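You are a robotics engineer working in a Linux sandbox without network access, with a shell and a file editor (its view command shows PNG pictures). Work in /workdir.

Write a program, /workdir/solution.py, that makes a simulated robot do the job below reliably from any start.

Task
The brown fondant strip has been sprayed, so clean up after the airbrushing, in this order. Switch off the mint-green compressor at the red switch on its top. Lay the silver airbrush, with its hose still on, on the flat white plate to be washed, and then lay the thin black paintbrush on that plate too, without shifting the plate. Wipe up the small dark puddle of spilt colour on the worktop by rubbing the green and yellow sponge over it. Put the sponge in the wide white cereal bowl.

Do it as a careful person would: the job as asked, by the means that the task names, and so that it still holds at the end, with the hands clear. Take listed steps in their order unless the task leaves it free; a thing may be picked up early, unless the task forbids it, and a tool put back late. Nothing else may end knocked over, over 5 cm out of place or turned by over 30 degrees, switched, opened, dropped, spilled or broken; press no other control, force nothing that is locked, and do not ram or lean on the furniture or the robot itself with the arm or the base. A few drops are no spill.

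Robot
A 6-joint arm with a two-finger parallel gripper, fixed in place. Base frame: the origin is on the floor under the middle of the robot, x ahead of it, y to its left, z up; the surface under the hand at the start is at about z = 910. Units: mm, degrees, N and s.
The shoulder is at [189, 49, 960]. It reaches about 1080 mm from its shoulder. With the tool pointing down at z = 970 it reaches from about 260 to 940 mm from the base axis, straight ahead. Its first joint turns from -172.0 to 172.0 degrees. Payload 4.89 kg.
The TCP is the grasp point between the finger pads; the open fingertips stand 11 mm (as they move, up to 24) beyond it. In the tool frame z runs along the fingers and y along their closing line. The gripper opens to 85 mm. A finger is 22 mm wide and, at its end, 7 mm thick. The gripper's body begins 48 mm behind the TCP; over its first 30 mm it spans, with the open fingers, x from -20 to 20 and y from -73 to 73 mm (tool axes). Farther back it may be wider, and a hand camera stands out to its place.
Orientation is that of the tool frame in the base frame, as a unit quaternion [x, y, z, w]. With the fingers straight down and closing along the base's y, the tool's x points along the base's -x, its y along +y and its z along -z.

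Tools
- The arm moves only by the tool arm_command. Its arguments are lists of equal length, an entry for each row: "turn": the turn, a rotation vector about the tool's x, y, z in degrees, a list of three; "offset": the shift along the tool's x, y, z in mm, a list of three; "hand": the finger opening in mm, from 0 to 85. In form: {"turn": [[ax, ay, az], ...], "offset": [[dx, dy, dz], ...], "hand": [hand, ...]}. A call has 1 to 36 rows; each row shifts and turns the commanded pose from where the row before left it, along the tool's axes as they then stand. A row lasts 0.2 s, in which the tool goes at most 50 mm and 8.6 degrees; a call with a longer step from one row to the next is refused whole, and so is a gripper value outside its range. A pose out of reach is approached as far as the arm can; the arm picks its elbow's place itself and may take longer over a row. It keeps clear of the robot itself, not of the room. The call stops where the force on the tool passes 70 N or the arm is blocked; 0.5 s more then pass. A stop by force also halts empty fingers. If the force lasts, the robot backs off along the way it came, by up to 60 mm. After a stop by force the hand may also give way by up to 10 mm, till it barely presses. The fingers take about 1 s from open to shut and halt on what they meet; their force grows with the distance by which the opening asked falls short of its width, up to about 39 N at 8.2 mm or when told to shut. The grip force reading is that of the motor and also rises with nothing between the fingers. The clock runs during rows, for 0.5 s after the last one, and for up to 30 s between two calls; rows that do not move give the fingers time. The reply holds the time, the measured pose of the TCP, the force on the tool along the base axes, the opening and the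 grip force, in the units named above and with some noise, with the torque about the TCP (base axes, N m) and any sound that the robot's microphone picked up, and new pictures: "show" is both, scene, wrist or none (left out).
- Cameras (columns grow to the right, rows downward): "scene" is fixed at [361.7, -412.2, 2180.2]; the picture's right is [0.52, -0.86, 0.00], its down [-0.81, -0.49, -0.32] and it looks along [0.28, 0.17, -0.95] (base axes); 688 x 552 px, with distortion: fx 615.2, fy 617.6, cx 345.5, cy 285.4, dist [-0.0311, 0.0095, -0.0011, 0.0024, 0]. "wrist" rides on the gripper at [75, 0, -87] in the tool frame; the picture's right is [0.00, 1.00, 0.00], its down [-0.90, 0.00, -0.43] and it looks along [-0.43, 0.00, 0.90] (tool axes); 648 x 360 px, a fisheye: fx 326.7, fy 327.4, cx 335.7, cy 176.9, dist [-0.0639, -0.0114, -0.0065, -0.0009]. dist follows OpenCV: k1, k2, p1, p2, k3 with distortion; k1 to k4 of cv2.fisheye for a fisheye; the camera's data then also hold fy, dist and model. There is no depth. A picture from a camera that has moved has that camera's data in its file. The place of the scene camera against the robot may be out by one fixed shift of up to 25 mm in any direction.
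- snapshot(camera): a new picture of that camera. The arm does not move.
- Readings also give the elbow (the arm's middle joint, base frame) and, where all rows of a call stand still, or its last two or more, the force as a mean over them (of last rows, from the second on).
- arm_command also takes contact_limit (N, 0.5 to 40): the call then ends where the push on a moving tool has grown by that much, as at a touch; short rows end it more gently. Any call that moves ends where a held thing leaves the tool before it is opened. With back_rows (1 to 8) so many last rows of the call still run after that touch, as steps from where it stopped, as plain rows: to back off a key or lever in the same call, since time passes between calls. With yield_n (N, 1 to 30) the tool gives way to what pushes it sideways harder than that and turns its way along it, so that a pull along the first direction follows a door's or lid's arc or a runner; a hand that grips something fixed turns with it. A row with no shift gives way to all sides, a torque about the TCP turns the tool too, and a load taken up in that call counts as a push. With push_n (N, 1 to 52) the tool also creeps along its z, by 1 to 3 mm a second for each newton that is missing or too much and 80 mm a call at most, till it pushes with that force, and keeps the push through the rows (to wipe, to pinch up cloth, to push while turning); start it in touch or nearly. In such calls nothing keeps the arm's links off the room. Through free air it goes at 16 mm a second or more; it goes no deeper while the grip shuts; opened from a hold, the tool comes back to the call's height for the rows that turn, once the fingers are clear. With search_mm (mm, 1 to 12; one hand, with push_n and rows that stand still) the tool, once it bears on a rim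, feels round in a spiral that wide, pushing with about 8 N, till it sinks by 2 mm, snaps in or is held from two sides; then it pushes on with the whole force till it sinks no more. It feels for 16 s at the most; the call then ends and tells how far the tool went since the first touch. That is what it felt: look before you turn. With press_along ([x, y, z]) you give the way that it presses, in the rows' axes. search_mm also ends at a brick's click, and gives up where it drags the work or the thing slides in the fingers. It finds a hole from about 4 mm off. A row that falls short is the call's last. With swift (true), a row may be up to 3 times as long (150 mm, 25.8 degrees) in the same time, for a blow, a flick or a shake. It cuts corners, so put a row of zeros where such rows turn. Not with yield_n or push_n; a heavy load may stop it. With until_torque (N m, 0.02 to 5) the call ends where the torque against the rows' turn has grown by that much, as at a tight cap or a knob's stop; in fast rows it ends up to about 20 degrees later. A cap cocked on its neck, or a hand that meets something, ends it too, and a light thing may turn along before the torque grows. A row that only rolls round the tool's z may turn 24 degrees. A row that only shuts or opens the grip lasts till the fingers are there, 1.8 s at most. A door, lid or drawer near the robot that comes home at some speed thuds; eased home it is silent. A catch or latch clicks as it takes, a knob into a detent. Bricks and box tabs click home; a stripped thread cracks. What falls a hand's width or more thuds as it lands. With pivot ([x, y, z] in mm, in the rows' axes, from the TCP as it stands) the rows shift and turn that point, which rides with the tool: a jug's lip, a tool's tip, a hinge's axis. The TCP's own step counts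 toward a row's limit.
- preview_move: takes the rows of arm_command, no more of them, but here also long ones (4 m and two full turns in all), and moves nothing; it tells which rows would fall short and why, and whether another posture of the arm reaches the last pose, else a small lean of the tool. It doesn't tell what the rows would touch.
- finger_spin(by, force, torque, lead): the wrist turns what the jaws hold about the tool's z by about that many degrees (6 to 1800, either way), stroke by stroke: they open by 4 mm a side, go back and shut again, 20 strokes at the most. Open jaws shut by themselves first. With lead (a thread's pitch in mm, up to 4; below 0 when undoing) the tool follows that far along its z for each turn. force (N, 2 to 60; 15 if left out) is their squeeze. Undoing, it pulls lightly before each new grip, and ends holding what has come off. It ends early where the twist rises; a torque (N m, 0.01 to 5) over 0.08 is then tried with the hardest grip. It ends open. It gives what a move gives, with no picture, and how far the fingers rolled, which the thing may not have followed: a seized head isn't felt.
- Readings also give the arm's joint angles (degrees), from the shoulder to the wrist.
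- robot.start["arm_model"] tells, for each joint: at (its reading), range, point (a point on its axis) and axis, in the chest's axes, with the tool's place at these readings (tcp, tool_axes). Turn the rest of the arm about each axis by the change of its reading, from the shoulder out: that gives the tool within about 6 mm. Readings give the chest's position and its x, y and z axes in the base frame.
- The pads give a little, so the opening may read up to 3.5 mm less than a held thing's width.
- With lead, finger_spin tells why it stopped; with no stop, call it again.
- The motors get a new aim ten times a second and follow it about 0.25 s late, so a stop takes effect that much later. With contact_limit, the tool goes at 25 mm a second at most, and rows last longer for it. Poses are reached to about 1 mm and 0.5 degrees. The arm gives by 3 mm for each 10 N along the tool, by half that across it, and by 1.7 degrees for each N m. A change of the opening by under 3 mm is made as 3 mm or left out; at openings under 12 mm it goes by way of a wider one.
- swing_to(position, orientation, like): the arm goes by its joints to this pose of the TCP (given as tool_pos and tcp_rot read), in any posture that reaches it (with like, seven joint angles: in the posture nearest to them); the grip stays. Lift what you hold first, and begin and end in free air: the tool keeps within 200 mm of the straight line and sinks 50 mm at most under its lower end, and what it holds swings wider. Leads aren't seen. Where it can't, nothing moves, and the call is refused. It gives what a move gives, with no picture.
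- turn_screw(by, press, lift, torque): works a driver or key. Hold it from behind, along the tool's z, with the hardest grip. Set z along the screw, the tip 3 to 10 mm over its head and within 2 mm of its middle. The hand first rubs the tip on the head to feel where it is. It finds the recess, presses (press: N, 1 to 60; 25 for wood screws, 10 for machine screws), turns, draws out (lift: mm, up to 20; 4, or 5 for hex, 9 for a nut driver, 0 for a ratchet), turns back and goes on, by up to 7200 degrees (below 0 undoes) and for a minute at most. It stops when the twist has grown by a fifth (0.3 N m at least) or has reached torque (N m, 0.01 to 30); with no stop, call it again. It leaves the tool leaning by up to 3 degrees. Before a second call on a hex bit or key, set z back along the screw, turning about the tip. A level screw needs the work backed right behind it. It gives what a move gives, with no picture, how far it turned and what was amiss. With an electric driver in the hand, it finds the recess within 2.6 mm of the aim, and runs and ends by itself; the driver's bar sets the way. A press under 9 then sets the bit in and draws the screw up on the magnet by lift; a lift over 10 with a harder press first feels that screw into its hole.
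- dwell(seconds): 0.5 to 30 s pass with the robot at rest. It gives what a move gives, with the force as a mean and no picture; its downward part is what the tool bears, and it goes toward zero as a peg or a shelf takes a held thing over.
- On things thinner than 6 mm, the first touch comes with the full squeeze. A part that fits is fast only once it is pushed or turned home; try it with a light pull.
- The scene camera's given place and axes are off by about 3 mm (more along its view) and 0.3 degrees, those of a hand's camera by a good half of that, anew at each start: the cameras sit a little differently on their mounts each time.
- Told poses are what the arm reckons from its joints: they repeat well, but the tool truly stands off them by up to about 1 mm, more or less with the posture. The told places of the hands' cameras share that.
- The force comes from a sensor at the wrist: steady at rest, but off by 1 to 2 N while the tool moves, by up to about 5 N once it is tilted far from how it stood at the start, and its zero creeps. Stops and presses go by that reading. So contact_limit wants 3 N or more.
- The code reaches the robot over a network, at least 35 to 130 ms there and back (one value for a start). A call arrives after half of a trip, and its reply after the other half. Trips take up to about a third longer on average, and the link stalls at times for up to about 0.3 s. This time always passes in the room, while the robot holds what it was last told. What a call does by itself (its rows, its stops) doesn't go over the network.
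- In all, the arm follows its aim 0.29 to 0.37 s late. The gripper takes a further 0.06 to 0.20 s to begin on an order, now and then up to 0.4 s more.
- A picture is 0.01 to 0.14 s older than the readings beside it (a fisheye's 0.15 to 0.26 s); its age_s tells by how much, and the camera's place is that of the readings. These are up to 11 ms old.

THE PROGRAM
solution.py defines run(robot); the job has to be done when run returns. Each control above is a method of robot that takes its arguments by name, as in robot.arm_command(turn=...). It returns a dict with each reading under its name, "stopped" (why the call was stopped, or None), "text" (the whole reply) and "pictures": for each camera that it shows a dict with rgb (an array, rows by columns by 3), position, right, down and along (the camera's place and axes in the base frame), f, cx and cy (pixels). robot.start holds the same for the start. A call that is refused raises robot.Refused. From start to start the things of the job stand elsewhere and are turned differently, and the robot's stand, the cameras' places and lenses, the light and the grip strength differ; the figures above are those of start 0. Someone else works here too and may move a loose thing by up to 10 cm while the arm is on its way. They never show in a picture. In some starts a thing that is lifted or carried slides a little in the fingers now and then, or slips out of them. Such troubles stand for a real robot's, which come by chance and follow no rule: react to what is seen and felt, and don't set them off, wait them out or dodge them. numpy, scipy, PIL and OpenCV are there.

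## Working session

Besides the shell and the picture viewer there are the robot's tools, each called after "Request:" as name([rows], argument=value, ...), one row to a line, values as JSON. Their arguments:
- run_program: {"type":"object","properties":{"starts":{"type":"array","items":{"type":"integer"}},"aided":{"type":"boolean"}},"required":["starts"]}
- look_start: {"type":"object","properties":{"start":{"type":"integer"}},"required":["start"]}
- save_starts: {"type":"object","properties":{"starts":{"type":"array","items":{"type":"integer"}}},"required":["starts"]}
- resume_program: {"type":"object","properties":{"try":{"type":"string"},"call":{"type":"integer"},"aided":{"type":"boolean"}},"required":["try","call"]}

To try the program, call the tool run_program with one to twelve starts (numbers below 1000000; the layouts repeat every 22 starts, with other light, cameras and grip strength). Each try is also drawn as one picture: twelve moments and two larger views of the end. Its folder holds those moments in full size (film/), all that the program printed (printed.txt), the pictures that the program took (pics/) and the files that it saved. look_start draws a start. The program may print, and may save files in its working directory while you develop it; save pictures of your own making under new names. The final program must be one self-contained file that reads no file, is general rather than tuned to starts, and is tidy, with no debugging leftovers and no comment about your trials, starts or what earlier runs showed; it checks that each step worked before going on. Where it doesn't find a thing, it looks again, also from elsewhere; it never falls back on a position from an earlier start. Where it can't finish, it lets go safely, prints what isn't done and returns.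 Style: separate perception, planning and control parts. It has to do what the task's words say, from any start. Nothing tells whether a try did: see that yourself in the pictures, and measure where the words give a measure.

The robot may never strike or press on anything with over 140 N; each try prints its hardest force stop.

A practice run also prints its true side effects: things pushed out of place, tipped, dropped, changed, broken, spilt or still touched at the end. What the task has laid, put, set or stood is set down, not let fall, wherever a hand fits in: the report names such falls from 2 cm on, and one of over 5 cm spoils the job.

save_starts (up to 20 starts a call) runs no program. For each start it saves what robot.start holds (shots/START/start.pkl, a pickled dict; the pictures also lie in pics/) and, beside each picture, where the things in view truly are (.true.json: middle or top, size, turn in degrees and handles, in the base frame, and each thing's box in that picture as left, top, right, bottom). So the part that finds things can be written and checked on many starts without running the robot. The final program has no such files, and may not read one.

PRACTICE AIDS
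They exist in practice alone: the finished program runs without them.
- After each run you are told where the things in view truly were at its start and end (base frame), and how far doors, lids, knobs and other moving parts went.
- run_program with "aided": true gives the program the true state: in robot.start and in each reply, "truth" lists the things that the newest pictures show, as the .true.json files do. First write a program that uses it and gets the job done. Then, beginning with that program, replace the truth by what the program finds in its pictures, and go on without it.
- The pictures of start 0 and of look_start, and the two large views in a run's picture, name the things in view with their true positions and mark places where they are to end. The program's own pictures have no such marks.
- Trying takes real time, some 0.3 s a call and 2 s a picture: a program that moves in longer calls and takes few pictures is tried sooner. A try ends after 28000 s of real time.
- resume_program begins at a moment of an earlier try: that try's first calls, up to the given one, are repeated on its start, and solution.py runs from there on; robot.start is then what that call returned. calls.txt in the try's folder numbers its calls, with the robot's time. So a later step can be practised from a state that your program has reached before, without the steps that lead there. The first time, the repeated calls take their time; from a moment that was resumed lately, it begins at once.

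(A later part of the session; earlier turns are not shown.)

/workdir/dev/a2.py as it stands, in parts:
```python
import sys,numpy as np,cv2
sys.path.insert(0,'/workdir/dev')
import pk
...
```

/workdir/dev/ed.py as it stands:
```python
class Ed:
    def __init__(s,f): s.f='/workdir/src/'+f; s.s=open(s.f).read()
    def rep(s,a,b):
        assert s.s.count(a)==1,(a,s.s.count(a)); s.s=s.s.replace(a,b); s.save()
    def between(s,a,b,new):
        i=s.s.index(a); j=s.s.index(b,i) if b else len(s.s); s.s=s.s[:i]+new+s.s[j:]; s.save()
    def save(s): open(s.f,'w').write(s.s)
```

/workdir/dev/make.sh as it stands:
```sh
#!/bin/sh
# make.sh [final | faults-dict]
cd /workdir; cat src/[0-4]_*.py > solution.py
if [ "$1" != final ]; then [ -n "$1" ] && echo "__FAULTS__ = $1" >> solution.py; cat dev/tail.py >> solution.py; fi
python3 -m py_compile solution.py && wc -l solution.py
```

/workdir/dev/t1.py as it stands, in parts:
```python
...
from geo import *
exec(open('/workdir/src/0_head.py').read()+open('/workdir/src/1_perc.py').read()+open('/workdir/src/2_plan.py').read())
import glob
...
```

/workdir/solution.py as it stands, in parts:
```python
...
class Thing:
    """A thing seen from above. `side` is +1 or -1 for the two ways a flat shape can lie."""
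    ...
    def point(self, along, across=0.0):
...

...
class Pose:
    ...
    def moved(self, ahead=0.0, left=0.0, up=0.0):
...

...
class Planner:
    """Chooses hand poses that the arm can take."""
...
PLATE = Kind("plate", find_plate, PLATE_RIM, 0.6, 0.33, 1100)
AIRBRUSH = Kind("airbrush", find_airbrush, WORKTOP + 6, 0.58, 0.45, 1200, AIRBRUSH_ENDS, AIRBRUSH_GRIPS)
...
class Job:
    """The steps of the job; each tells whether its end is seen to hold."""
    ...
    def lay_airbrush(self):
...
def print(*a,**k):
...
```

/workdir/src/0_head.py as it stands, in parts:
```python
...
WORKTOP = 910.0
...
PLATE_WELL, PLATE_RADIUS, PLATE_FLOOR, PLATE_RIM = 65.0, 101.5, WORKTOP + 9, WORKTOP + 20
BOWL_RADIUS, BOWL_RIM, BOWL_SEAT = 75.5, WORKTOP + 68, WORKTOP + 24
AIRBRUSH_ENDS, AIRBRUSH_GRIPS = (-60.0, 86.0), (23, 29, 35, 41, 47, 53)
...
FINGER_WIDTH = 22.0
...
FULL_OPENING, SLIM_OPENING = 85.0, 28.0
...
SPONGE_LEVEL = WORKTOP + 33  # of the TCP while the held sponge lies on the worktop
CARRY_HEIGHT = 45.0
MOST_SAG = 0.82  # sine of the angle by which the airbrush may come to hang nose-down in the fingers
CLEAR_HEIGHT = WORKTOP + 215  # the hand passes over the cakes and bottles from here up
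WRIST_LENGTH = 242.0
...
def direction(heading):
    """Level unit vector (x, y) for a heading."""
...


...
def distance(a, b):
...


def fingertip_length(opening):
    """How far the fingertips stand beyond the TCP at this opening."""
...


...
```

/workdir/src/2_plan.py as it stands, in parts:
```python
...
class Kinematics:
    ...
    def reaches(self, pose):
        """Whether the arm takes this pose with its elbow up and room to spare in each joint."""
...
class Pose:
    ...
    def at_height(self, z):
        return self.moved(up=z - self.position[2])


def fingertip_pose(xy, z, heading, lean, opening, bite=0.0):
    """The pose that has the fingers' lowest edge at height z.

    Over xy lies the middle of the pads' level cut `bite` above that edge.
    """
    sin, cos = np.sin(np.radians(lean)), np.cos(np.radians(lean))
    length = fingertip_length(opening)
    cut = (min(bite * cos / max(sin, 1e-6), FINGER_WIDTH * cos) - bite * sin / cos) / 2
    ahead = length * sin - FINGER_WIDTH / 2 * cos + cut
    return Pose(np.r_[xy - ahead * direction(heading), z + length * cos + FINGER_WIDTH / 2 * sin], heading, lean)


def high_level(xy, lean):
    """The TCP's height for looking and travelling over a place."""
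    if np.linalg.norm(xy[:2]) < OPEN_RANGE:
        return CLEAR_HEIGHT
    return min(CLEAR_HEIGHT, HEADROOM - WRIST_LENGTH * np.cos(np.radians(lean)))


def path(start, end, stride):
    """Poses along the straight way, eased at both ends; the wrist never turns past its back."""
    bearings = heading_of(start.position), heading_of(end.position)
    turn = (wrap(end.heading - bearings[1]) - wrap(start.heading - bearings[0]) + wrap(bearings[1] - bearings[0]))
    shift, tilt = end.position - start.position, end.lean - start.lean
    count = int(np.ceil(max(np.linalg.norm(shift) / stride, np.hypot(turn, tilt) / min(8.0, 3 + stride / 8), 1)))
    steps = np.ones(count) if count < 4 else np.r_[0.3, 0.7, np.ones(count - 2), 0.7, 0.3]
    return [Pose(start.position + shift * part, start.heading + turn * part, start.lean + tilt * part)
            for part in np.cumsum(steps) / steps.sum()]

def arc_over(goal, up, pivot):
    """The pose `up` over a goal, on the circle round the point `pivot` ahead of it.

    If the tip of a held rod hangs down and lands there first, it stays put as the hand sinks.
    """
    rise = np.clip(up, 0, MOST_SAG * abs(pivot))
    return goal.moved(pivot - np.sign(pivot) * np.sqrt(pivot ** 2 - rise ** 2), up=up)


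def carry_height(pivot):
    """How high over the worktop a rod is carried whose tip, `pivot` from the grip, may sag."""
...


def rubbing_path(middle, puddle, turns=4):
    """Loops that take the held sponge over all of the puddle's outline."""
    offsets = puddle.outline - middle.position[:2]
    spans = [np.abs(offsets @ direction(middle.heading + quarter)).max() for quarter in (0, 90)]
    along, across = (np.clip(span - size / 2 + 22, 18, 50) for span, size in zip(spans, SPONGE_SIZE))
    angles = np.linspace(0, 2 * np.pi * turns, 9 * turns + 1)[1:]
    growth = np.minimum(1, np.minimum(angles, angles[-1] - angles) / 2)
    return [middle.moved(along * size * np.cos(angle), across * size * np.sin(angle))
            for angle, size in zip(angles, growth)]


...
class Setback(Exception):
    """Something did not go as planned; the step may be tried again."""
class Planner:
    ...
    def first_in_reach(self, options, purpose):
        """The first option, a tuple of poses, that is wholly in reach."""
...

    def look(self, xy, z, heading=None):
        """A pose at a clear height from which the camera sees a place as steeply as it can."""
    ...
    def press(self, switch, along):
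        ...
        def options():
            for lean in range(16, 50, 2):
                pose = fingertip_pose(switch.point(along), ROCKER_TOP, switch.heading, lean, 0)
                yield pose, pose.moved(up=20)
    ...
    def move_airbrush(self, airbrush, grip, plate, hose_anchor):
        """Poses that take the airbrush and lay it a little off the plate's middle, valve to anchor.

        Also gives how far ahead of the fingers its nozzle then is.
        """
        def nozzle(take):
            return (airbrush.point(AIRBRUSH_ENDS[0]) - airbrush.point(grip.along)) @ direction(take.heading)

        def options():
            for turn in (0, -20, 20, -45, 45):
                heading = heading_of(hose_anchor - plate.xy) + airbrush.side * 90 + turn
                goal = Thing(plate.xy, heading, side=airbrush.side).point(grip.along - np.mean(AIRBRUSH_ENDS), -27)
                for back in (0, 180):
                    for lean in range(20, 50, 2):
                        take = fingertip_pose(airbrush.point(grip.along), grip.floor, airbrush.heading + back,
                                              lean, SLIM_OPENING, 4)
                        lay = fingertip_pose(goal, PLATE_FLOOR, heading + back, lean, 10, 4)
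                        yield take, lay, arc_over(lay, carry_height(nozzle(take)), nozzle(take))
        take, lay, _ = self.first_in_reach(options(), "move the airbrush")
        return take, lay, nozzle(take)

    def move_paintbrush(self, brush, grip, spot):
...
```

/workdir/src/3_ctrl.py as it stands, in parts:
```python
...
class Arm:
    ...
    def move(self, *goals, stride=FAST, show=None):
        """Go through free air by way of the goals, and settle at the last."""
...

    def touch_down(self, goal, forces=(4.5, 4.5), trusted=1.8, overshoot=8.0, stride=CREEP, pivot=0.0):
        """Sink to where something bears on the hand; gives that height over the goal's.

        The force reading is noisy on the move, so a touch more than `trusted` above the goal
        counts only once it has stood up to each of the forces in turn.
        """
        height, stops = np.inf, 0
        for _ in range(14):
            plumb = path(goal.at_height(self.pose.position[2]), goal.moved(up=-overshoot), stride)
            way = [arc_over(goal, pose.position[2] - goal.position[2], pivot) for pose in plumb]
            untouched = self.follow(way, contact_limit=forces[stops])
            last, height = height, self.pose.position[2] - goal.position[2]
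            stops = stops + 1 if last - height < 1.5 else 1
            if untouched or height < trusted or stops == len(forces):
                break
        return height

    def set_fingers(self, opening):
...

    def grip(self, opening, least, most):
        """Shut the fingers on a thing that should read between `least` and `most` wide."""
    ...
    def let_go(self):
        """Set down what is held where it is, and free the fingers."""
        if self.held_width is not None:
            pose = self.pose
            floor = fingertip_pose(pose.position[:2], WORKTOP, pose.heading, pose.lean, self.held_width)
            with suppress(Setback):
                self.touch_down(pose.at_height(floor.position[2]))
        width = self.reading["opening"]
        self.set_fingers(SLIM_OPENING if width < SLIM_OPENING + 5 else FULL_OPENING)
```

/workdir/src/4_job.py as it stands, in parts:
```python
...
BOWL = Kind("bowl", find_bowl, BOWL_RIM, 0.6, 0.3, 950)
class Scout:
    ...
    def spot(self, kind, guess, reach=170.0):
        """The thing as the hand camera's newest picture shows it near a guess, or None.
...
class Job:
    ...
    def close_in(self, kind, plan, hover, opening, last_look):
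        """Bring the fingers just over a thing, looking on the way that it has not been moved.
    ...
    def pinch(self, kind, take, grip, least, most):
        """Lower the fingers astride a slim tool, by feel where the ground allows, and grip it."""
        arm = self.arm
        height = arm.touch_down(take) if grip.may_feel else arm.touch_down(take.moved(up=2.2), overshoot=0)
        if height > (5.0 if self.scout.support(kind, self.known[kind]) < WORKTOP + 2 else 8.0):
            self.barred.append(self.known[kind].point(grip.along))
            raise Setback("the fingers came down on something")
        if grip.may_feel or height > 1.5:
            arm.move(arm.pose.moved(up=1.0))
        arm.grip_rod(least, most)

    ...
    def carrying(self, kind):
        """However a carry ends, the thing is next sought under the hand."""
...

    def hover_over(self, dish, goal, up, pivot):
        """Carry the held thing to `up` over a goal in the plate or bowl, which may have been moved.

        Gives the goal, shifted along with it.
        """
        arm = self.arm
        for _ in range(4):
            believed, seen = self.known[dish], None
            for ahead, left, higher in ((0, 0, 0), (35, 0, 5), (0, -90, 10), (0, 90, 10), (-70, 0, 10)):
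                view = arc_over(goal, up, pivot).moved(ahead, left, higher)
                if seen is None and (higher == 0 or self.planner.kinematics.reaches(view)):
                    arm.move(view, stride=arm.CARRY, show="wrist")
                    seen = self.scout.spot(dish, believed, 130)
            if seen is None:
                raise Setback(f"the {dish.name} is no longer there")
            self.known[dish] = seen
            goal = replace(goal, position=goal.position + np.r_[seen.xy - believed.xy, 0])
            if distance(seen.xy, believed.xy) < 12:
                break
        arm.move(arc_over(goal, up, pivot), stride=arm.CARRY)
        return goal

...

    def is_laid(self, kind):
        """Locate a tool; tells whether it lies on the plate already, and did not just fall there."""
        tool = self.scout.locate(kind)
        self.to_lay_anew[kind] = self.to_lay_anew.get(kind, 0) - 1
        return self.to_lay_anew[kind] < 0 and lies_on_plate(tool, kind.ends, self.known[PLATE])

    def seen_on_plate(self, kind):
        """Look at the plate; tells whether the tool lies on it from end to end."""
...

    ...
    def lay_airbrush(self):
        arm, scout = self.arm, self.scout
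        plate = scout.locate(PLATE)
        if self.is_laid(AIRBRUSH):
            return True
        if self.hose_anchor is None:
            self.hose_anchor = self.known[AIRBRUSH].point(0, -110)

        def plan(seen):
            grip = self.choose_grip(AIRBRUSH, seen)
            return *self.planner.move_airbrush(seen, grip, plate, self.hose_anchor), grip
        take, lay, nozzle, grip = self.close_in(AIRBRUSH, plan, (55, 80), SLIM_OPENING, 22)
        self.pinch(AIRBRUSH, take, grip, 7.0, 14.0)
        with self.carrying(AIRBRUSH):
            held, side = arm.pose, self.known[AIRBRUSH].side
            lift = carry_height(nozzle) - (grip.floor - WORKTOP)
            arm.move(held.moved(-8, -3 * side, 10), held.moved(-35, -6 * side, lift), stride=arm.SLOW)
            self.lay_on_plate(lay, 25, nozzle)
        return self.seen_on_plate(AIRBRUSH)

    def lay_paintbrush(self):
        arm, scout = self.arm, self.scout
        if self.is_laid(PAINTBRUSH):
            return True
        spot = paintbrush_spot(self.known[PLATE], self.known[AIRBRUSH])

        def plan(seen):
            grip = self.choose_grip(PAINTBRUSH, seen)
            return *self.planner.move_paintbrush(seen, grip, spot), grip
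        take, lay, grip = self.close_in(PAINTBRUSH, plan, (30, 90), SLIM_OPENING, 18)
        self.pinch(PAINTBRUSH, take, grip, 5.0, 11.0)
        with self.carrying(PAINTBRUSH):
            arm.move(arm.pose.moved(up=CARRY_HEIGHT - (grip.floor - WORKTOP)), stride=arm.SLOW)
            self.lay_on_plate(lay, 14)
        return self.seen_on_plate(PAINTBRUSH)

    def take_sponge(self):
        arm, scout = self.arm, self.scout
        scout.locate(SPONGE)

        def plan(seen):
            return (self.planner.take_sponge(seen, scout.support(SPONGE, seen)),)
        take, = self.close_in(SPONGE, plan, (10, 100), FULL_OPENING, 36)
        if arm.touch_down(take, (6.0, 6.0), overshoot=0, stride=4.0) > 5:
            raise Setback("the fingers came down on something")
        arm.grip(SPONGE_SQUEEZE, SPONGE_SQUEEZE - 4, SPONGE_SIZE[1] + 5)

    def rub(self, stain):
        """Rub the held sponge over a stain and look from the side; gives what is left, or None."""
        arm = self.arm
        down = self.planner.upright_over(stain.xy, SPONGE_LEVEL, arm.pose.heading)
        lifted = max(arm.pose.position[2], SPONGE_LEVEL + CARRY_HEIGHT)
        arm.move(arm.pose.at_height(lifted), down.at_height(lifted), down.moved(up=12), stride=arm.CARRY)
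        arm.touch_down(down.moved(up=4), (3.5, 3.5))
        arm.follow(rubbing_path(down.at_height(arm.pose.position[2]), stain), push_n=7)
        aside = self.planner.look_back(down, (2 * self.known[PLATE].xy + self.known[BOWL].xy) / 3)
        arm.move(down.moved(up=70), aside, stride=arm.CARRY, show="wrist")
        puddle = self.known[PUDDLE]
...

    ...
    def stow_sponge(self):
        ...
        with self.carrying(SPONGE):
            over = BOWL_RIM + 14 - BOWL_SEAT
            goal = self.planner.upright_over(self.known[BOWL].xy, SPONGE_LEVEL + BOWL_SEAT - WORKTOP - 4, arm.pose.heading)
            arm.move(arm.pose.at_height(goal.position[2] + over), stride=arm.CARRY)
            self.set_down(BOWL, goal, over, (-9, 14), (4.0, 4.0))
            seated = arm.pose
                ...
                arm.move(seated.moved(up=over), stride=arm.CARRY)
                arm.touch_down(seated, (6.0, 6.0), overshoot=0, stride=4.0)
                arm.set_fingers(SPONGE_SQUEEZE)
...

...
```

```bash
cd /workdir; for s in 16 7 10 21; do echo == $s; awk '/FAULT airbrush/{f=1} /find paintbrush/{if(f)exit} f' runs/019_start$s/log.txt | grep -v "   grip" | cut -c1-150; done
```

```text
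== 16
   FAULT airbrush 6.29 [808.9, -307.1, 1024.8]
   TRUTH 53.9 airbrush [ 796. -313.  929.] -25.0 93 tcp [808.8, -307.3, 1024.8]
53.9 cmd  [808.8, -307.3, 1024.8] lean 26 F [0.3, -2.0, 0.2] open 22.0 0.1 
55.4 cmd  [808.9, -307.2, 1024.7] lean 26 F [0.0, -2.2, 0.3] open 3.5 0.1 
PRINT lay_airbrush: injected drop
56.8 cmd  [808.8, -307.3, 1024.7] lean 26 F [0.1, -2.1, 0.3] open 27.9 0.1 
60.0 #13 find plate W  [([844, -290], 0, 0.83)] err -0.5 -0.3 0.0
61.5 #14 find airbrush W {'rests_on': 923.9308676830245} [([788, -302], -10, 0.6), ([785, -303], -96, 0.42), ([786, -363], -42, 0.41)] err 3.9 2.7 0.7
64.5 #15 find airbrush W {'rests_on': 926.3014275221807} [([788, -302], -10, 0.58), ([779, -301], -10, 0.57), ([777, -384], -3, 0.46)] err 3.6 2.7 0.2
69.0 #16 find airbrush W {'rests_on': 926.3510930314474} [([779, -306], -12, 0.51), ([786, -302], -10, 0.49), ([746, -297], -8, 0.4)] err -4.0 -2.4 -1
73.6 cmd {'contact_limit': 4.5} [807.7, -306.1, 942.6] lean 20 F [0.1, -1.0, 0.0] open 27.9 1.0 ['stopped in row 17: the force on the tool changed b']
   touch -1.9
76.3 cmd  [807.8, -305.9, 943.7] lean 20 F [0.7, -1.7, -0.2] open 10.3 26.2 
77.1 cmd  [807.8, -305.9, 943.7] lean 20 F [0.8, -1.7, -0.2] open 10.3 25.7 
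   TRUTH 80.4 airbrush [ 759. -313. 1006.] -25.0 94 tcp [771.7, -305.7, 1022.5]
   TRUTH 82.0 airbrush [ 797. -313. 1008.] -32.0 94 tcp [810.1, -307.0, 1024.4]
82.0 #17 find plate W  [([845, -290], 0, 0.57)] err 0.3 -0.4 0.0
   TRUTH 83.1 airbrush [ 796. -314. 1005.] -33.0 88 tcp [809.6, -308.1, 1024.8]
   TRUTH 92.4 airbrush [ 831. -324.  930.] -32.0 91 tcp [844.4, -318.4, 950.3]
92.4 cmd {'contact_limit': 4.0} [844.4, -318.4, 950.3] lean 20 F [0.4, -0.9, -1.1] open 10.3 26.2 ['stopped in row 5: the force on the tool changed by
   touch 5.1
   TRUTH 93.8 airbrush [ 831. -325.  927.] -33.0 92 tcp [844.3, -318.3, 950.8]
93.8 cmd  [844.3, -318.3, 950.8] lean 20 F [0.7, -1.0, -0.4] open 23.5 0.1 
99.7 #18 find plate W  [([845, -290], 0, 0.83)] err -0.5 -0.4 0.0
99.7 #19 find airbrush W {'rests_on': 922.9409125593631} [([824, -313], -18, 0.73), ([799, -388], 68, 0.43), ([822, -313], -105, 0.42)] err 3.3 3.3 0.
== 7
   FAULT airbrush 21.3 [841.3, 199.5, 1022.1]
   TRUTH 56.8 airbrush [845. 190. 929.] 31.0 93 tcp [841.3, 199.5, 1022.1]
56.8 cmd  [841.3, 199.5, 1022.1] lean 42 F [-0.6, 0.2, 0.0] open 21.4 0.0 
58.3 cmd  [841.3, 199.5, 1022.1] lean 42 F [-0.8, 0.3, -0.3] open 3.1 0.1 
PRINT lay_airbrush: injected drop
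59.8 cmd  [841.3, 199.5, 1022.1] lean 42 F [-0.8, 0.4, -0.3] open 28.5 0.0 
64.2 #13 find plate W  [([850, 241], 0, 0.83)] err -1.6 -0.0 0.0
65.8 #14 find airbrush W {'rests_on': 924.0832451998186} [([829, 188], 47, 0.64), ([830, 188], -42, 0.41), ([882, 150], 9, 0.39)] err 1.4 3.7 1.4
69.4 #15 find airbrush W {'rests_on': 926.2349367088607} [([828, 186], 46, 0.59), ([828, 186], -42, 0.39), ([797, 149], 53, 0.36)] err -1.3 3.5 0.4
74.2 #16 find airbrush W {'rests_on': 926.4197345826218} [([821, 178], 53, 0.47), ([828, 187], 46, 0.44), ([881, 143], -75, 0.42)] err -10.6 4.2 7.4
78.9 cmd {'contact_limit': 4.5} [842.4, 200.7, 940.8] lean 20 F [0.1, 0.0, 0.9] open 28.1 0.0 ['stopped in row 18: the force on the tool changed b']
   touch -3.7
81.8 cmd  [842.9, 201.5, 941.8] lean 20 F [-0.4, 0.3, 0.7] open 10.5 27.6 
82.7 cmd  [842.9, 201.5, 941.8] lean 20 F [-0.2, 0.2, 0.4] open 10.5 28.4 
   TRUTH 86.0 airbrush [ 825.  159. 1008.] 30.0 93 tcp [822.9, 171.4, 1021.1]
   TRUTH 87.7 airbrush [ 845.  190. 1008.] 25.0 84 tcp [845.0, 202.5, 1024.1]
87.7 #17 find plate W  [([850, 240], 0, 0.59)] err -2.1 -0.6 0.0
90.2 cmd {'contact_limit': 4.0} [845.2, 201.2, 1022.6] lean 20 F [-0.1, 0.1, -1.1] open 10.5 27.8 ['stopped in row 4: the force on the tool changed by
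   TRUTH 100.4 airbrush [873. 212. 925.] 24.0 88 tcp [872.7, 224.6, 943.4]
100.4 cmd {'contact_limit': 8.0} [872.7, 224.6, 943.4] lean 20 F [0.3, 0.6, 1.4] open 10.5 27.5 ['stopped in row 9: the force on the tool changed by']
   touch -1.8
101.7 cmd  [872.7, 224.6, 943.4] lean 20 F [-0.1, 0.5, 0.1] open 23.8 0.0 
108.7 #18 find plate W  [([850, 241], 0, 0.87)] err -1.7 -0.2 0.0
108.7 #19 find airbrush W {'rests_on': 922.6} [([856, 213], 39, 0.71), ([905, 157], 132, 0.42), ([856, 212], -49, 0.42)] err 2.2 4.4 0.4
== 10
   FAULT airbrush 23.18 [815.7, 268.7, 1024.7]
   TRUTH 54.9 airbrush [817. 259. 929.] 26.0 93 tcp [815.7, 268.6, 1024.8]
54.9 cmd  [815.7, 268.6, 1024.8] lean 42 F [-1.6, -0.2, -0.1] open 21.6 0.0 
56.4 cmd  [815.7, 268.6, 1024.8] lean 42 F [-1.7, -0.2, -0.2] open 3.3 0.1 
PRINT lay_airbrush: injected drop
58.0 cmd  [815.7, 268.7, 1024.8] lean 42 F [-1.6, 0.0, -0.2] open 28.5 0.0 
62.4 #13 find plate W  [([828, 311], 0, 0.81)] err 0.3 -1.2 0.0
63.9 #14 find airbrush W {'rests_on': 924.6037503138476} [([804, 258], 42, 0.61), ([804, 258], 42, 0.61), ([847, 200], -64, 0.43)] err 3.8 1.5 1.4
67.5 #15 find airbrush W {'rests_on': 926.2349367088607} [([803, 258], 41, 0.68), ([803, 258], 41, 0.68), ([760, 386], -180, 0.43)] err 2.5 2.7 0.4
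72.0 #16 find airbrush W {'rests_on': 926.3827848101265} [([802, 257], 41, 0.52), ([795, 251], 49, 0.51), ([784, 234], 49, 0.4)] err 1.1 2.6 0.7
76.5 cmd {'contact_limit': 4.5} [818.6, 272.3, 942.2] lean 20 F [-0.3, 0.1, 0.6] open 27.9 0.6 ['stopped in row 16: the force on the tool changed b']
   touch -2.3
79.2 cmd  [818.6, 272.4, 943.3] lean 20 F [0.4, 0.8, 0.9] open 10.5 28.4 
80.1 cmd  [818.6, 272.4, 943.3] lean 20 F [0.4, 0.7, 0.3] open 10.5 29.4 
   TRUTH 83.3 airbrush [ 794.  231. 1008.] 26.0 93 tcp [796.5, 244.0, 1021.9]
   TRUTH 85.0 airbrush [ 817.  260. 1010.] 20.0 96 tcp [820.2, 272.9, 1024.4]
85.0 #17 find plate W  [([828, 311], 0, 0.54)] err 0.5 -0.6 0.0
   TRUTH 86.1 airbrush [ 817.  260. 1007.] 20.0 88 tcp [820.6, 272.9, 1024.2]
   TRUTH 95.2 airbrush [846. 281. 936.] 20.0 92 tcp [850.2, 294.4, 953.0]
95.2 cmd {'contact_limit': 4.0} [850.2, 294.4, 953.0] lean 20 F [-0.4, -0.5, -1.1] open 10.5 28.7 ['stopped in row 3: the force on the tool changed by
   TRUTH 97.7 airbrush [846. 279. 926.] 20.0 90 tcp [850.0, 292.8, 943.6]
97.7 cmd {'contact_limit': 8.0} [850.0, 292.8, 943.6] lean 20 F [-0.7, 0.0, -0.2] open 10.5 29.2 ['stopped in row 10: the force on the tool changed b'
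   touch -1.6
99.2 cmd  [850.1, 292.8, 943.6] lean 20 F [-0.2, 0.4, 0.0] open 23.7 0.0 
105.4 #18 find plate W  [([828, 311], 0, 0.8)] err 0.4 -1.5 0.0
105.4 #19 find airbrush W {'rests_on': 922.8192321957971} [([833, 281], 34, 0.69), ([833, 279], -51, 0.42), ([872, 209], -71, 0.38)] err 3.8 2.3 -0.1
== 21
   FAULT airbrush 8.15 [670.0, -325.2, 1024.5]
   TRUTH 54.8 airbrush [ 669. -336.  930.] -2.0 94 tcp [670.0, -325.3, 1024.5]
54.8 cmd  [670.0, -325.3, 1024.5] lean 26 F [-1.2, 0.0, -2.8] open 21.7 0.0 
56.2 cmd  [670.0, -325.3, 1024.5] lean 26 F [-0.8, 0.4, -2.8] open 3.0 0.0 
PRINT lay_airbrush: injected drop
57.6 cmd  [670.0, -325.3, 1024.5] lean 26 F [-1.1, 0.3, -2.7] open 28.5 0.1 
62.0 #13 find plate W  [([696, -294], 0, 0.91)] err -1.3 0.1 0.0
63.5 #14 find airbrush W {'rests_on': 923.8592405063291} [([657, -329], 13, 0.52), ([602, -348], -122, 0.45), ([648, -195], 2, 0.37)] err 3.6 3.5 0.2
67.4 #15 find airbrush W {'rests_on': 925.88} [([658, -329], 12, 0.59), ([602, -343], 14, 0.54), ([602, -351], -35, 0.47)] err 5.0 3.0 -0.1
71.7 #16 find airbrush W {'rests_on': 925.88} [([649, -333], 15, 0.52), ([655, -330], 14, 0.51), ([647, -334], 23, 0.49)] err -5.0 1.8 2.2
76.2 cmd {'contact_limit': 4.5} [679.4, -324.0, 943.7] lean 20 F [-0.4, 0.4, -1.0] open 27.7 0.1 ['stopped in row 16: the force on the tool changed b'
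   touch -0.8
78.9 cmd  [679.1, -324.2, 944.4] lean 20 F [-0.7, -0.3, -2.4] open 10.3 27.7 
79.7 cmd  [679.1, -324.2, 944.4] lean 20 F [-0.2, -0.1, -2.2] open 10.3 28.3 
   TRUTH 83.0 airbrush [ 636. -350. 1009.] -3.0 94 tcp [646.6, -338.0, 1024.2]
   TRUTH 84.6 airbrush [ 663. -334.  991.] -3.0 51 tcp [671.8, -324.8, 1024.1]
84.6 #17 find plate W  [([698, -294], 0, 0.57)] err 0.6 0.4 0.0
   TRUTH 85.7 airbrush [ 667. -333.  988.] -5.0 52 tcp [674.4, -324.5, 1024.0]
   TRUTH 90.6 airbrush [ 689. -329.  954.] -4.0 53 tcp [697.9, -320.6, 988.3]
90.6 cmd {'contact_limit': 4.0} [697.9, -320.6, 988.3] lean 20 F [-0.2, 0.8, -1.4] open 10.3 27.4 ['stopped in row 22: the force on the tool changed b
   TRUTH 96.7 airbrush [ 696. -330.  926.] -6.0 87 tcp [708.5, -319.1, 943.6]
96.7 cmd {'contact_limit': 8.0} [708.5, -319.1, 943.6] lean 20 F [-0.1, 0.2, -0.7] open 10.3 27.4 ['stopped in row 28: the force on the tool changed b
   touch -1.6
97.9 cmd  [708.5, -319.1, 943.5] lean 20 F [-0.9, 0.3, -2.0] open 23.6 0.0 
104.9 #18 find plate W  [([695, -295], 0, 0.9)] err -1.6 -0.3 0.0
104.9 #19 find airbrush W {'rests_on': 923.2} [([684, -321], 8, 0.64), ([599, -341], -43, 0.47), ([651, -198], 3, 0.42)] err 2.8 4.6 -0.8
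```

```bash
cd /workdir; printf 'def run(robot):\n    robot.dwell(seconds=1)\n' > solution.py; for s in 10 16; do echo == $s; awk '$2>52 && $2<107' runs/019_start$s/calls.txt | tr '\n' ';' | sed 's/ s arm_command//g'; echo; done
```

```text
== 10
16 53.6;17 54.9;18 56.4;19 58.0;20 59.5;21 62.4;22 63.9;23 67.5;24 72.0;25 76.5;26 77.6;27 79.2;28 80.1;29 83.3;30 85.0;31 86.1;32 94.0;33 95.2;34 97.7;35 99.2;36 101.5;37 103.5;38 105.4;
== 16
16 52.5;17 53.9;18 55.4;19 56.8;20 58.2;21 60.0;22 61.5;23 64.5;24 69.0;25 73.6;26 74.7;27 76.3;28 77.1;29 80.4;30 82.0;31 83.1;32 90.9;33 92.4;34 93.8;35 96.0;36 98.1;37 99.7;38 105.3;
```

Request:
resume_program(try="019_start10", call=21)

```text
start 10: the program ran to its end; ended at 64 s after 1 calls; force stops 0; side effects: airbrush was dropped, not set down; sponge was laid on the spill, not wiped over it; airbrush was let fall 5 cm into its place; picture: runs/020_start10/film.png
truly, at the start (base frame, mm): compressor switch middle [783.0, 704.0, 996.0], turned to 24.0 degrees (shut 0.0, open 24.0); airbrush middle [1070.0, 119.0, 916.0], turned -36.0 degrees; side plate middle [828.0, 312.0, 920.0], turned -17.0 degrees; fine paintbrush middle [871.0, -140.0, 914.0], turned -35.0 degrees; sponge middle [525.0, 211.0, 926.0]; small bowl top [226.0, 368.0, 918.0], turned 173.0 degrees; cereal bowl middle [226.0, 368.0, 944.0], turned 173.0 degrees; striped cake middle [442.0, 612.0, 991.0], turned -45.0 degrees; baseball cake middle [226.0, 813.0, 1028.0], turned -20.0 degrees
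truly, at the end (base frame, mm): compressor switch middle [782.0, 703.0, 996.0], turned to -0.0 degrees (shut 0.0, open 24.0); airbrush middle [817.0, 259.0, 929.0], turned 26.0 degrees; side plate middle [828.0, 312.0, 920.0], turned -17.0 degrees; fine paintbrush middle [871.0, -140.0, 914.0], turned -35.0 degrees; sponge middle [525.0, 211.0, 926.0]; airbrush trigger middle [792.0, 271.0, 930.0], slid to -0.0 (shut 0.0, open 4.0); air hose middle [734.0, 277.0, 917.0]; fondant strip middle [976.0, 178.0, 912.0], its own corners [[897.0, 498.0, 912.0], [1034.0, -147.0, 912.0], [1056.0, -142.0, 912.0], [919.0, 503.0, 912.0]], 100% lying open; compressor cord middle [1032.0, 521.0, 933.0]; pressure dial middle [834.0, 660.0, 999.0], turned to 90.0 degrees (shut 0.0, open 180.0); brown colour cap middle [1141.0, 130.0, 1019.0], turned -86.0 degrees; compressor plug middle [1020.0, 632.0, 1060.0], turned -45.0 degrees; brown colour flip lid middle [1162.0, 132.0, 1043.0], turned to 104.0 degrees (shut 0.0, open 165.0); brown colour bottle middle [1141.0, 130.0, 967.0], turned -86.0 degrees; airbrush stand middle [1174.0, 354.0, 982.0], turned -45.0 degrees; airbrush compressor middle [819.0, 679.0, 951.0], turned -45.0 degrees
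truly, parts that move: compressor switch turns from 0 (shut) to 24 (open) degrees: 24 at the start, -0 to 24 on the way, -0 at the end; pressure dial turns from 0 (shut) to 180 (open) degrees: 90 at the start, 90 to 90 on the way, 90 at the end; red colour flip lid turns from 0 (shut) to 165 (open) degrees: -0 at the start, -0 to -0 on the way, -0 at the end; blue colour flip lid turns from 0 (shut) to 165 (open) degrees: -0 at the start, -0 to -0 on the way, -0 at the end; brown colour flip lid turns from 0 (shut) to 165 (open) degrees: 104 at the start, 104 to 104 on the way, 104 at the end; airbrush trigger slides from 0 (shut) to 4 (open) mm: -0 at the start, -0 to -0 on the way, -0 at the end
```

Request:
resume_program(try="019_start10", call=38)

```text
start 10: the program ran to its end; ended at 107 s after 1 calls; force stops 0; side effects: sponge was laid on the spill, not wiped over it; picture: runs/021_start10/film.png
truly, at the start (base frame, mm): compressor switch middle [783.0, 704.0, 996.0], turned to 24.0 degrees (shut 0.0, open 24.0); airbrush middle [1070.0, 119.0, 916.0], turned -36.0 degrees; side plate middle [828.0, 312.0, 920.0], turned -17.0 degrees; fine paintbrush middle [871.0, -140.0, 914.0], turned -35.0 degrees; sponge middle [525.0, 211.0, 926.0]; small bowl top [226.0, 368.0, 918.0], turned 173.0 degrees; cereal bowl middle [226.0, 368.0, 944.0], turned 173.0 degrees; striped cake middle [442.0, 612.0, 991.0], turned -45.0 degrees; baseball cake middle [226.0, 813.0, 1028.0], turned -20.0 degrees
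truly, at the end (base frame, mm): compressor switch middle [782.0, 703.0, 996.0], turned to -0.0 degrees (shut 0.0, open 24.0); airbrush middle [846.0, 280.0, 927.0], turned 20.0 degrees; side plate middle [828.0, 312.0, 920.0], turned -17.0 degrees; fine paintbrush middle [871.0, -140.0, 914.0], turned -35.0 degrees; sponge middle [525.0, 211.0, 926.0]; airbrush trigger middle [823.0, 294.0, 926.0], slid to -0.0 (shut 0.0, open 4.0); air hose middle [735.0, 280.0, 917.0]; fondant strip middle [976.0, 178.0, 912.0], its own corners [[897.0, 498.0, 912.0], [1034.0, -147.0, 912.0], [1056.0, -142.0, 912.0], [919.0, 503.0, 912.0]], 100% lying open; compressor cord middle [1032.0, 521.0, 933.0]; pressure dial middle [834.0, 660.0, 999.0], turned to 90.0 degrees (shut 0.0, open 180.0); brown colour cap middle [1141.0, 130.0, 1019.0], turned -86.0 degrees; compressor plug middle [1020.0, 632.0, 1060.0], turned -45.0 degrees; brown colour flip lid middle [1162.0, 132.0, 1043.0], turned to 104.0 degrees (shut 0.0, open 165.0); brown colour bottle middle [1141.0, 130.0, 967.0], turned -86.0 degrees; airbrush stand middle [1174.0, 354.0, 982.0], turned -45.0 degrees; airbrush compressor middle [819.0, 679.0, 951.0], turned -45.0 degrees
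truly, parts that move: compressor switch turns from 0 (shut) to 24 (open) degrees: 24 at the start, -0 to 24 on the way, -0 at the end; airbrush trigger slides from 0 (shut) to 4 (open) mm: -0 at the start, -0 to -0 on the way, -0 at the end; pressure dial turns from 0 (shut) to 180 (open) degrees: 90 at the start, 90 to 90 on the way, 90 at the end; brown colour flip lid turns from 0 (shut) to 165 (open) degrees: 104 at the start, 104 to 104 on the way, 104 at the end; top tool unit drawer slides from 0 (shut) to 475 (open) mm: 0 at the start, 0 to 0 on the way, 0 at the end; stock cupboard drawer slides from 0 (shut) to 475 (open) mm: 0 at the start, 0 to 0 on the way, 0 at the end
```

Request:
resume_program(try="019_start16", call=37)

```text
start 16: the program ran to its end; ended at 101 s after 1 calls; force stops 0; side effects: airbrush was dropped, not set down; sponge was laid on the spill, not wiped over it; airbrush was let fall 7 cm into its place; picture: runs/022_start16/film.png
truly, at the start (base frame, mm): compressor switch middle [1051.0, 44.0, 996.0], turned to 24.0 degrees (shut 0.0, open 24.0); airbrush middle [841.0, -573.0, 916.0], turned -81.0 degrees; side plate middle [845.0, -290.0, 920.0], turned 52.0 degrees; fine paintbrush middle [510.0, -594.0, 914.0], turned 116.0 degrees; sponge middle [362.0, 22.0, 926.0]; small bowl top [464.0, 228.0, 918.0], turned -36.0 degrees; cereal bowl middle [464.0, 228.0, 944.0], turned -36.0 degrees
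truly, at the end (base frame, mm): compressor switch middle [1051.0, 44.0, 996.0], turned to -0.0 degrees (shut 0.0, open 24.0); airbrush middle [831.0, -325.0, 927.0], turned -33.0 degrees; side plate middle [845.0, -290.0, 920.0], turned 52.0 degrees; fine paintbrush middle [510.0, -594.0, 914.0], turned 116.0 degrees; small bowl top [464.0, 228.0, 918.0], turned -36.0 degrees; airbrush trigger middle [829.0, -297.0, 926.0], slid to -0.0 (shut 0.0, open 4.0); air hose middle [725.0, -226.0, 917.0]; fondant strip middle [816.0, -465.0, 911.0], its own corners [[986.0, -182.0, 912.0], [627.0, -735.0, 912.0], [646.0, -747.0, 912.0], [1005.0, -195.0, 912.0]], 100% lying open; compressor cord middle [1098.0, -261.0, 933.0]; brown colour cap middle [899.0, -615.0, 1019.0], turned -131.0 degrees; compressor plug middle [1168.0, -175.0, 1060.0], turned -90.0 degrees; airbrush stand middle [1080.0, -480.0, 982.0], turned -90.0 degrees; brown colour flip lid middle [915.0, -629.0, 1043.0], turned to 104.0 degrees (shut 0.0, open 165.0); pressure dial middle [1056.0, -23.0, 999.0], turned to 90.0 degrees (shut 0.0, open 180.0); brown colour bottle middle [899.0, -615.0, 967.0], turned -131.0 degrees; airbrush compressor middle [1059.0, 1.0, 951.0], turned -90.0 degrees
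truly, parts that move: compressor switch turns from 0 (shut) to 24 (open) degrees: 24 at the start, -0 to 24 on the way, -0 at the end; pressure dial turns from 0 (shut) to 180 (open) degrees: 90 at the start, 90 to 90 on the way, 90 at the end; brown colour flip lid turns from 0 (shut) to 165 (open) degrees: 104 at the start, 104 to 104 on the way, 104 at the end; stock cupboard drawer slides from 0 (shut) to 475 (open) mm: 0 at the start, 0 to 0 on the way, 0 at the end; airbrush trigger slides from 0 (shut) to 4 (open) mm: -0 at the start, -0 to -0 on the way, -0 at the end
```

```bash
cd /workdir; cat > dev/exp1.py <<'E'

import pickle as _p2
def run(robot):
    st=robot.start
    if 'arm_model' not in st:
        print('no model'); return
    job=Job(robot); job.known[PLATE]=Thing(np.array([845,-290.])); job.known[AIRBRUSH]=Thing(np.array([824,-313.]),-18.,side=1)
    job.to_lay_anew[AIRBRUSH]=3; job.hose_anchor=Thing(np.array([846,-560.]),-67.).point(0,-110)
    mv=Planner.move_airbrush
    def m(self,*a):
        take,lay,n=mv(self,*a); return take,lay.moved(*OFFSET),n
    Planner.move_airbrush=m
    print(job.lay_airbrush())
OFFSET=(0,0)
E
sh dev/make.sh; cat dev/exp1.py >> solution.py
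```

```text
1545 solution.py
```

Request:
resume_program(try="019_start16", call=37, aided=true)

```text
start 16: the program ran to its end; ended at 144 s after 18 calls; force stops 0; side effects: airbrush was dropped, not set down; sponge was laid on the spill, not wiped over it; airbrush was let fall 7 cm into its place; picture: runs/023_start16/film.png
truly, at the start (base frame, mm): compressor switch middle [1051.0, 44.0, 996.0], turned to 24.0 degrees (shut 0.0, open 24.0); airbrush middle [841.0, -573.0, 916.0], turned -81.0 degrees; side plate middle [845.0, -290.0, 920.0], turned 52.0 degrees; fine paintbrush middle [510.0, -594.0, 914.0], turned 116.0 degrees; sponge middle [362.0, 22.0, 926.0]; small bowl top [464.0, 228.0, 918.0], turned -36.0 degrees; cereal bowl middle [464.0, 228.0, 944.0], turned -36.0 degrees
truly, at the end (base frame, mm): compressor switch middle [1051.0, 44.0, 996.0], turned to -0.0 degrees (shut 0.0, open 24.0); airbrush middle [834.0, -324.0, 924.0], turned -33.0 degrees; side plate middle [843.0, -294.0, 920.0], turned 50.0 degrees; fine paintbrush middle [510.0, -594.0, 914.0], turned 116.0 degrees; small bowl top [464.0, 228.0, 918.0], turned -36.0 degrees; airbrush trigger middle [832.0, -296.0, 926.0], slid to -0.0 (shut 0.0, open 4.0); air hose middle [724.0, -224.0, 917.0]; fondant strip middle [816.0, -465.0, 911.0], its own corners [[986.0, -182.0, 912.0], [627.0, -735.0, 912.0], [646.0, -747.0, 912.0], [1005.0, -195.0, 912.0]], 100% lying open; compressor cord middle [1098.0, -261.0, 933.0]; brown colour cap middle [899.0, -615.0, 1019.0], turned -131.0 degrees; compressor plug middle [1168.0, -175.0, 1060.0], turned -90.0 degrees; airbrush stand middle [1080.0, -480.0, 982.0], turned -90.0 degrees; brown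 colour flip lid middle [915.0, -629.0, 1043.0], turned to 104.0 degrees (shut 0.0, open 165.0); pressure dial middle [1056.0, -23.0, 999.0], turned to 90.0 degrees (shut 0.0, open 180.0); brown colour bottle middle [899.0, -615.0, 967.0], turned -131.0 degrees; airbrush compressor middle [1059.0, 1.0, 951.0], turned -90.0 degrees
truly, parts that move: compressor switch turns from 0 (shut) to 24 (open) degrees: 24 at the start, -0 to 24 on the way, -0 at the end; airbrush trigger slides from 0 (shut) to 4 (open) mm: -0 at the start, -0 to -0 on the way, -0 at the end; brown colour flip lid turns from 0 (shut) to 165 (open) degrees: 104 at the start, 104 to 104 on the way, 104 at the end; pressure dial turns from 0 (shut) to 180 (open) degrees: 90 at the start, 90 to 90 on the way, 90 at the end
True
```

```bash
cd /workdir; sed -i 's/^OFFSET=.*/OFFSET=(18,0)/' solution.py
```

```text
(no output)
```

Request:
resume_program(try="019_start16", call=37, aided=true)

```text
start 16: the program ran to its end; ended at 141 s after 17 calls; force stops 0; side effects: sponge was laid on the spill, not wiped over it; picture: runs/024_start16/film.png
truly, at the start (base frame, mm): compressor switch middle [1051.0, 44.0, 996.0], turned to 24.0 degrees (shut 0.0, open 24.0); airbrush middle [841.0, -573.0, 916.0], turned -81.0 degrees; side plate middle [845.0, -290.0, 920.0], turned 52.0 degrees; fine paintbrush middle [510.0, -594.0, 914.0], turned 116.0 degrees; sponge middle [362.0, 22.0, 926.0]; small bowl top [464.0, 228.0, 918.0], turned -36.0 degrees; cereal bowl middle [464.0, 228.0, 944.0], turned -36.0 degrees
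truly, at the end (base frame, mm): compressor switch middle [1051.0, 44.0, 996.0], turned to -0.0 degrees (shut 0.0, open 24.0); airbrush middle [850.0, -330.0, 929.0], turned -33.0 degrees; side plate middle [845.0, -290.0, 920.0], turned 52.0 degrees; fine paintbrush middle [510.0, -594.0, 914.0], turned 116.0 degrees; small bowl top [464.0, 228.0, 918.0], turned -36.0 degrees; airbrush trigger middle [848.0, -303.0, 928.0], slid to -0.0 (shut 0.0, open 4.0); air hose middle [729.0, -226.0, 917.0]; fondant strip middle [816.0, -465.0, 911.0], its own corners [[986.0, -182.0, 912.0], [627.0, -735.0, 912.0], [646.0, -747.0, 912.0], [1005.0, -195.0, 912.0]], 100% lying open; compressor cord middle [1098.0, -261.0, 933.0]; brown colour cap middle [899.0, -615.0, 1019.0], turned -131.0 degrees; compressor plug middle [1168.0, -175.0, 1060.0], turned -90.0 degrees; airbrush stand middle [1080.0, -480.0, 982.0], turned -90.0 degrees; brown colour flip lid middle [915.0, -629.0, 1043.0], turned to 104.0 degrees (shut 0.0, open 165.0); pressure dial middle [1056.0, -23.0, 999.0], turned to 90.0 degrees (shut 0.0, open 180.0); brown colour bottle middle [899.0, -615.0, 967.0], turned -131.0 degrees; airbrush compressor middle [1059.0, 1.0, 951.0], turned -90.0 degrees
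truly, parts that move: compressor switch turns from 0 (shut) to 24 (open) degrees: 24 at the start, -0 to 24 on the way, -0 at the end; airbrush trigger slides from 0 (shut) to 4 (open) mm: -0 at the start, -0 to -0 on the way, -0 at the end; brown colour flip lid turns from 0 (shut) to 165 (open) degrees: 104 at the start, 104 to 104 on the way, 104 at the end; pressure dial turns from 0 (shut) to 180 (open) degrees: 90 at the start, 90 to 90 on the way, 90 at the end
True
```

```bash
cd /workdir; cat > /tmp/e.py <<'E'
import sys; sys.path.insert(0,'/workdir/dev')
from ed import Ed
h=Ed('0_head.py')
h.between('CARRY_HEIGHT = 45.0','CLEAR_HEIGHT =','''CARRY_HEIGHT = 48.0  # over the worktop: things clear the plate's rim but cannot fall far
MOST_LEAN = 48  # beyond this the hand camera comes too near the worktop
''')
p=Ed('2_plan.py')
p.rep('''        return self.moved(up=z - self.position[2])
''','''        return self.moved(up=z - self.position[2])

    def tipped(self, by):
        """Leant further by this angle, turning about the shut fingers' lowest edge."""
        turned = replace(self, lean=self.lean + by)
        edge = np.array([FINGER_WIDTH / 2, 0, fingertip_length(0)])
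        return replace(turned, position=self.position + (self.axes - turned.axes) @ edge)


@dataclass(frozen=True)
class Descent:
    """The way down to a goal from `up` over it.

    The tip of a held rod, `pivot` ahead of the fingers, may sag. So it starts out raised by `tilt`,
    and the hand circles the place where it is to lie: if it lands early, it does not scrape along.
    """
    goal: Pose
    up: float = 1.0
    pivot: float = 0.0
    tilt: float = 0.0

    def at(self, height):
        rise, way = np.clip(height, 0, min(self.up, abs(self.pivot))), np.sign(self.pivot)
        pose = self.goal.moved(self.pivot - way * np.sqrt(self.pivot ** 2 - rise ** 2), up=height)
        return pose.tipped(way * self.tilt * rise / self.up)

    @property
    def top(self):
        return self.at(self.up)
''')
p.between('def arc_over(','def rubbing_path(','')
p.rep('''        """Poses that take the airbrush and lay it a little off the plate's middle, valve to anchor.

        Also gives how far ahead of the fingers its nozzle then is.
        """
        def nozzle(take):
            return (airbrush.point(AIRBRUSH_ENDS[0]) - airbrush.point(grip.along)) @ direction(take.heading)

''','''        """Poses that take the airbrush and lay it a little off the plate's middle, valve to anchor."""
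''')
p.rep('''range(20, 50, 2):
                        take''','''range(20, MOST_LEAN + 1, 2):
                        take''')
p.rep('''range(16, 50, 2)''','''range(16, MOST_LEAN + 1, 2)''')
p.rep('''                        yield take, lay, arc_over(lay, carry_height(nozzle(take)), nozzle(take))
        take, lay, _ = self.first_in_reach(options(), "move the airbrush")
        return take, lay, nozzle(take)
''','''                        yield take, lay, lay.moved(up=CARRY_HEIGHT)
        return self.first_in_reach(options(), "move the airbrush")[:2]

    def nose_up(self, goal, up, nozzle):
        """A descent that starts with the held airbrush's nozzle raised as far as the arm allows."""
        options = (Descent(goal, up, nozzle, tilt) for tilt in (20, 15, 10, 5))
        return next((way for way in options if 0 <= way.top.lean <= MOST_LEAN and self.kinematics.reaches(way.top)),
                    Descent(goal, up, nozzle))

    def carry_airbrush(self, airbrush, grip, take, lay):
        """Poses that lift the airbrush and bring its nozzle over the plate's rim, and its descent."""
        nozzle = (airbrush.point(AIRBRUSH_ENDS[0]) - airbrush.point(grip.along)) @ direction(take.heading)
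        lift = CARRY_HEIGHT - (grip.floor - WORKTOP)
        poses = [take.moved(-8, -3 * airbrush.side, 10), take.moved(-30, -6 * airbrush.side, lift)]
        if distance(take.position, lay.position) > 2 * PLATE_RADIUS:
            way = path(take, lay, 10)
            poses.append(self.nose_up(way[len(way) // 3], 62, nozzle).top)
        return poses, self.nose_up(lay, WORKTOP + CARRY_HEIGHT + 3 - PLATE_FLOOR, nozzle)
''')
c=Ed('3_ctrl.py')
c.rep('''    def touch_down(self, goal, forces=(4.5, 4.5), trusted=1.8, overshoot=8.0, stride=CREEP, pivot=0.0):
        """Sink to where''','''    def touch_down(self, descent, forces=(4.5, 4.5), trusted=1.8, overshoot=8.0, stride=CREEP):
        """Sink to where''')
c.rep('''        height, stops = np.inf, 0
''','''        goal, height, stops = descent.goal, np.inf, 0
''')
c.rep('''[arc_over(goal, pose.position[2] - goal.position[2], pivot) for pose in plumb]''','''[descent.at(pose.position[2] - goal.position[2]) for pose in plumb]''')
c.rep('''self.touch_down(pose.at_height(floor.position[2]))''','''self.touch_down(Descent(pose.at_height(floor.position[2])))''')
j=Ed('4_job.py')
j.rep('''        height = arm.touch_down(take) if grip.may_feel else arm.touch_down(take.moved(up=2.2), overshoot=0)
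''','''        if grip.may_feel:
            height = arm.touch_down(Descent(take))
        else:
            height = arm.touch_down(Descent(take.moved(up=2.2)), overshoot=0)
''')
j.between('    def hover_over(','    def is_laid(','''    def hover_over(self, dish, descent):
        """Carry the held thing to the top of a descent into the plate or bowl.

        Gives the descent, shifted along with the dish if that has been moved.
        """
        arm = self.arm
        for _ in range(4):
            believed, seen = self.known[dish], None
            for ahead, left, higher in ((0, 0, 0), (35, 0, 5), (0, -90, 10), (0, 90, 10), (-70, 0, 10)):
                view = descent.top.moved(ahead, left, higher)
                if seen is None and (higher == 0 or self.planner.kinematics.reaches(view)):
                    arm.move(view, stride=arm.CARRY, show="wrist")
                    seen = self.scout.spot(dish, believed, 130)
            if seen is None:
                raise Setback(f"the {dish.name} is no longer there")
            self.known[dish] = seen
            position = descent.goal.position + np.r_[seen.xy - believed.xy, 0]
            descent = replace(descent, goal=replace(descent.goal, position=position))
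            if distance(seen.xy, believed.xy) < 12:
                break
        if distance(arm.pose.position, descent.top.position) > 5:
            arm.move(descent.top, stride=arm.CARRY)
        return descent

    def set_down(self, dish, descent, feels_right, forces):
        """Lower the held thing till the dish bears it. An unexpected height calls for a new look."""
        for _ in range(3):
            descent = self.hover_over(dish, descent)
            height = self.arm.touch_down(descent, forces, trusted=7.0, overshoot=2 - feels_right[0])
            if feels_right[0] < height < feels_right[1]:
                return

    def lay_on_plate(self, descent, earliest):
        arm = self.arm
        self.set_down(PLATE, descent, (-6, earliest), (4.0, 8.0, 13.0, 18.0))
        arm.set_fingers(SLIM_OPENING - 4)
        arm.move(arm.pose.moved(up=22), stride=arm.SLOW / 2)

''')
j.rep('''take, lay, nozzle, grip = self.close_in(AIRBRUSH''','''take, lay, grip = self.close_in(AIRBRUSH''')
j.between('''        with self.carrying(AIRBRUSH):''','''        return self.seen_on_plate(AIRBRUSH)''','''        way, descent = self.planner.carry_airbrush(self.known[AIRBRUSH], grip, take, lay)
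        with self.carrying(AIRBRUSH):
            arm.move(*way, stride=arm.SLOW)
            self.lay_on_plate(descent, 25)
''')
j.rep('''        self.pinch(AIRBRUSH, take, grip, 7.0, 14.0)
        way, descent = self.planner.carry_airbrush(self.known[AIRBRUSH], grip, take, lay)
''','''        way, descent = self.planner.carry_airbrush(self.known[AIRBRUSH], grip, take, lay)
        self.pinch(AIRBRUSH, take, grip, 7.0, 14.0)
''')
j.rep('''self.lay_on_plate(lay, 14)''','''self.lay_on_plate(Descent(lay, WORKTOP + CARRY_HEIGHT - PLATE_FLOOR), 14)''')
j.rep('''arm.touch_down(take, (6.0, 6.0)''','''arm.touch_down(Descent(take), (6.0, 6.0)''')
j.rep('''arm.touch_down(down.moved(up=4), ''','''arm.touch_down(Descent(down.moved(up=4)), ''')
j.rep('''over = BOWL_RIM + 14 - BOWL_SEAT''','''over = BOWL_RIM + 11 - BOWL_SEAT''')
j.rep('''self.set_down(BOWL, goal, over, (-9, 14)''','''self.set_down(BOWL, Descent(goal, over), (-9, 14)''')
j.rep('''arm.touch_down(seated, (6.0''','''arm.touch_down(Descent(seated), (6.0''')
E
python3 /tmp/e.py; sh dev/make.sh; python3 -m pyflakes solution.py 2>&1 | head
```

```text
1570 solution.py
python3.13: No module named pyflakes
```

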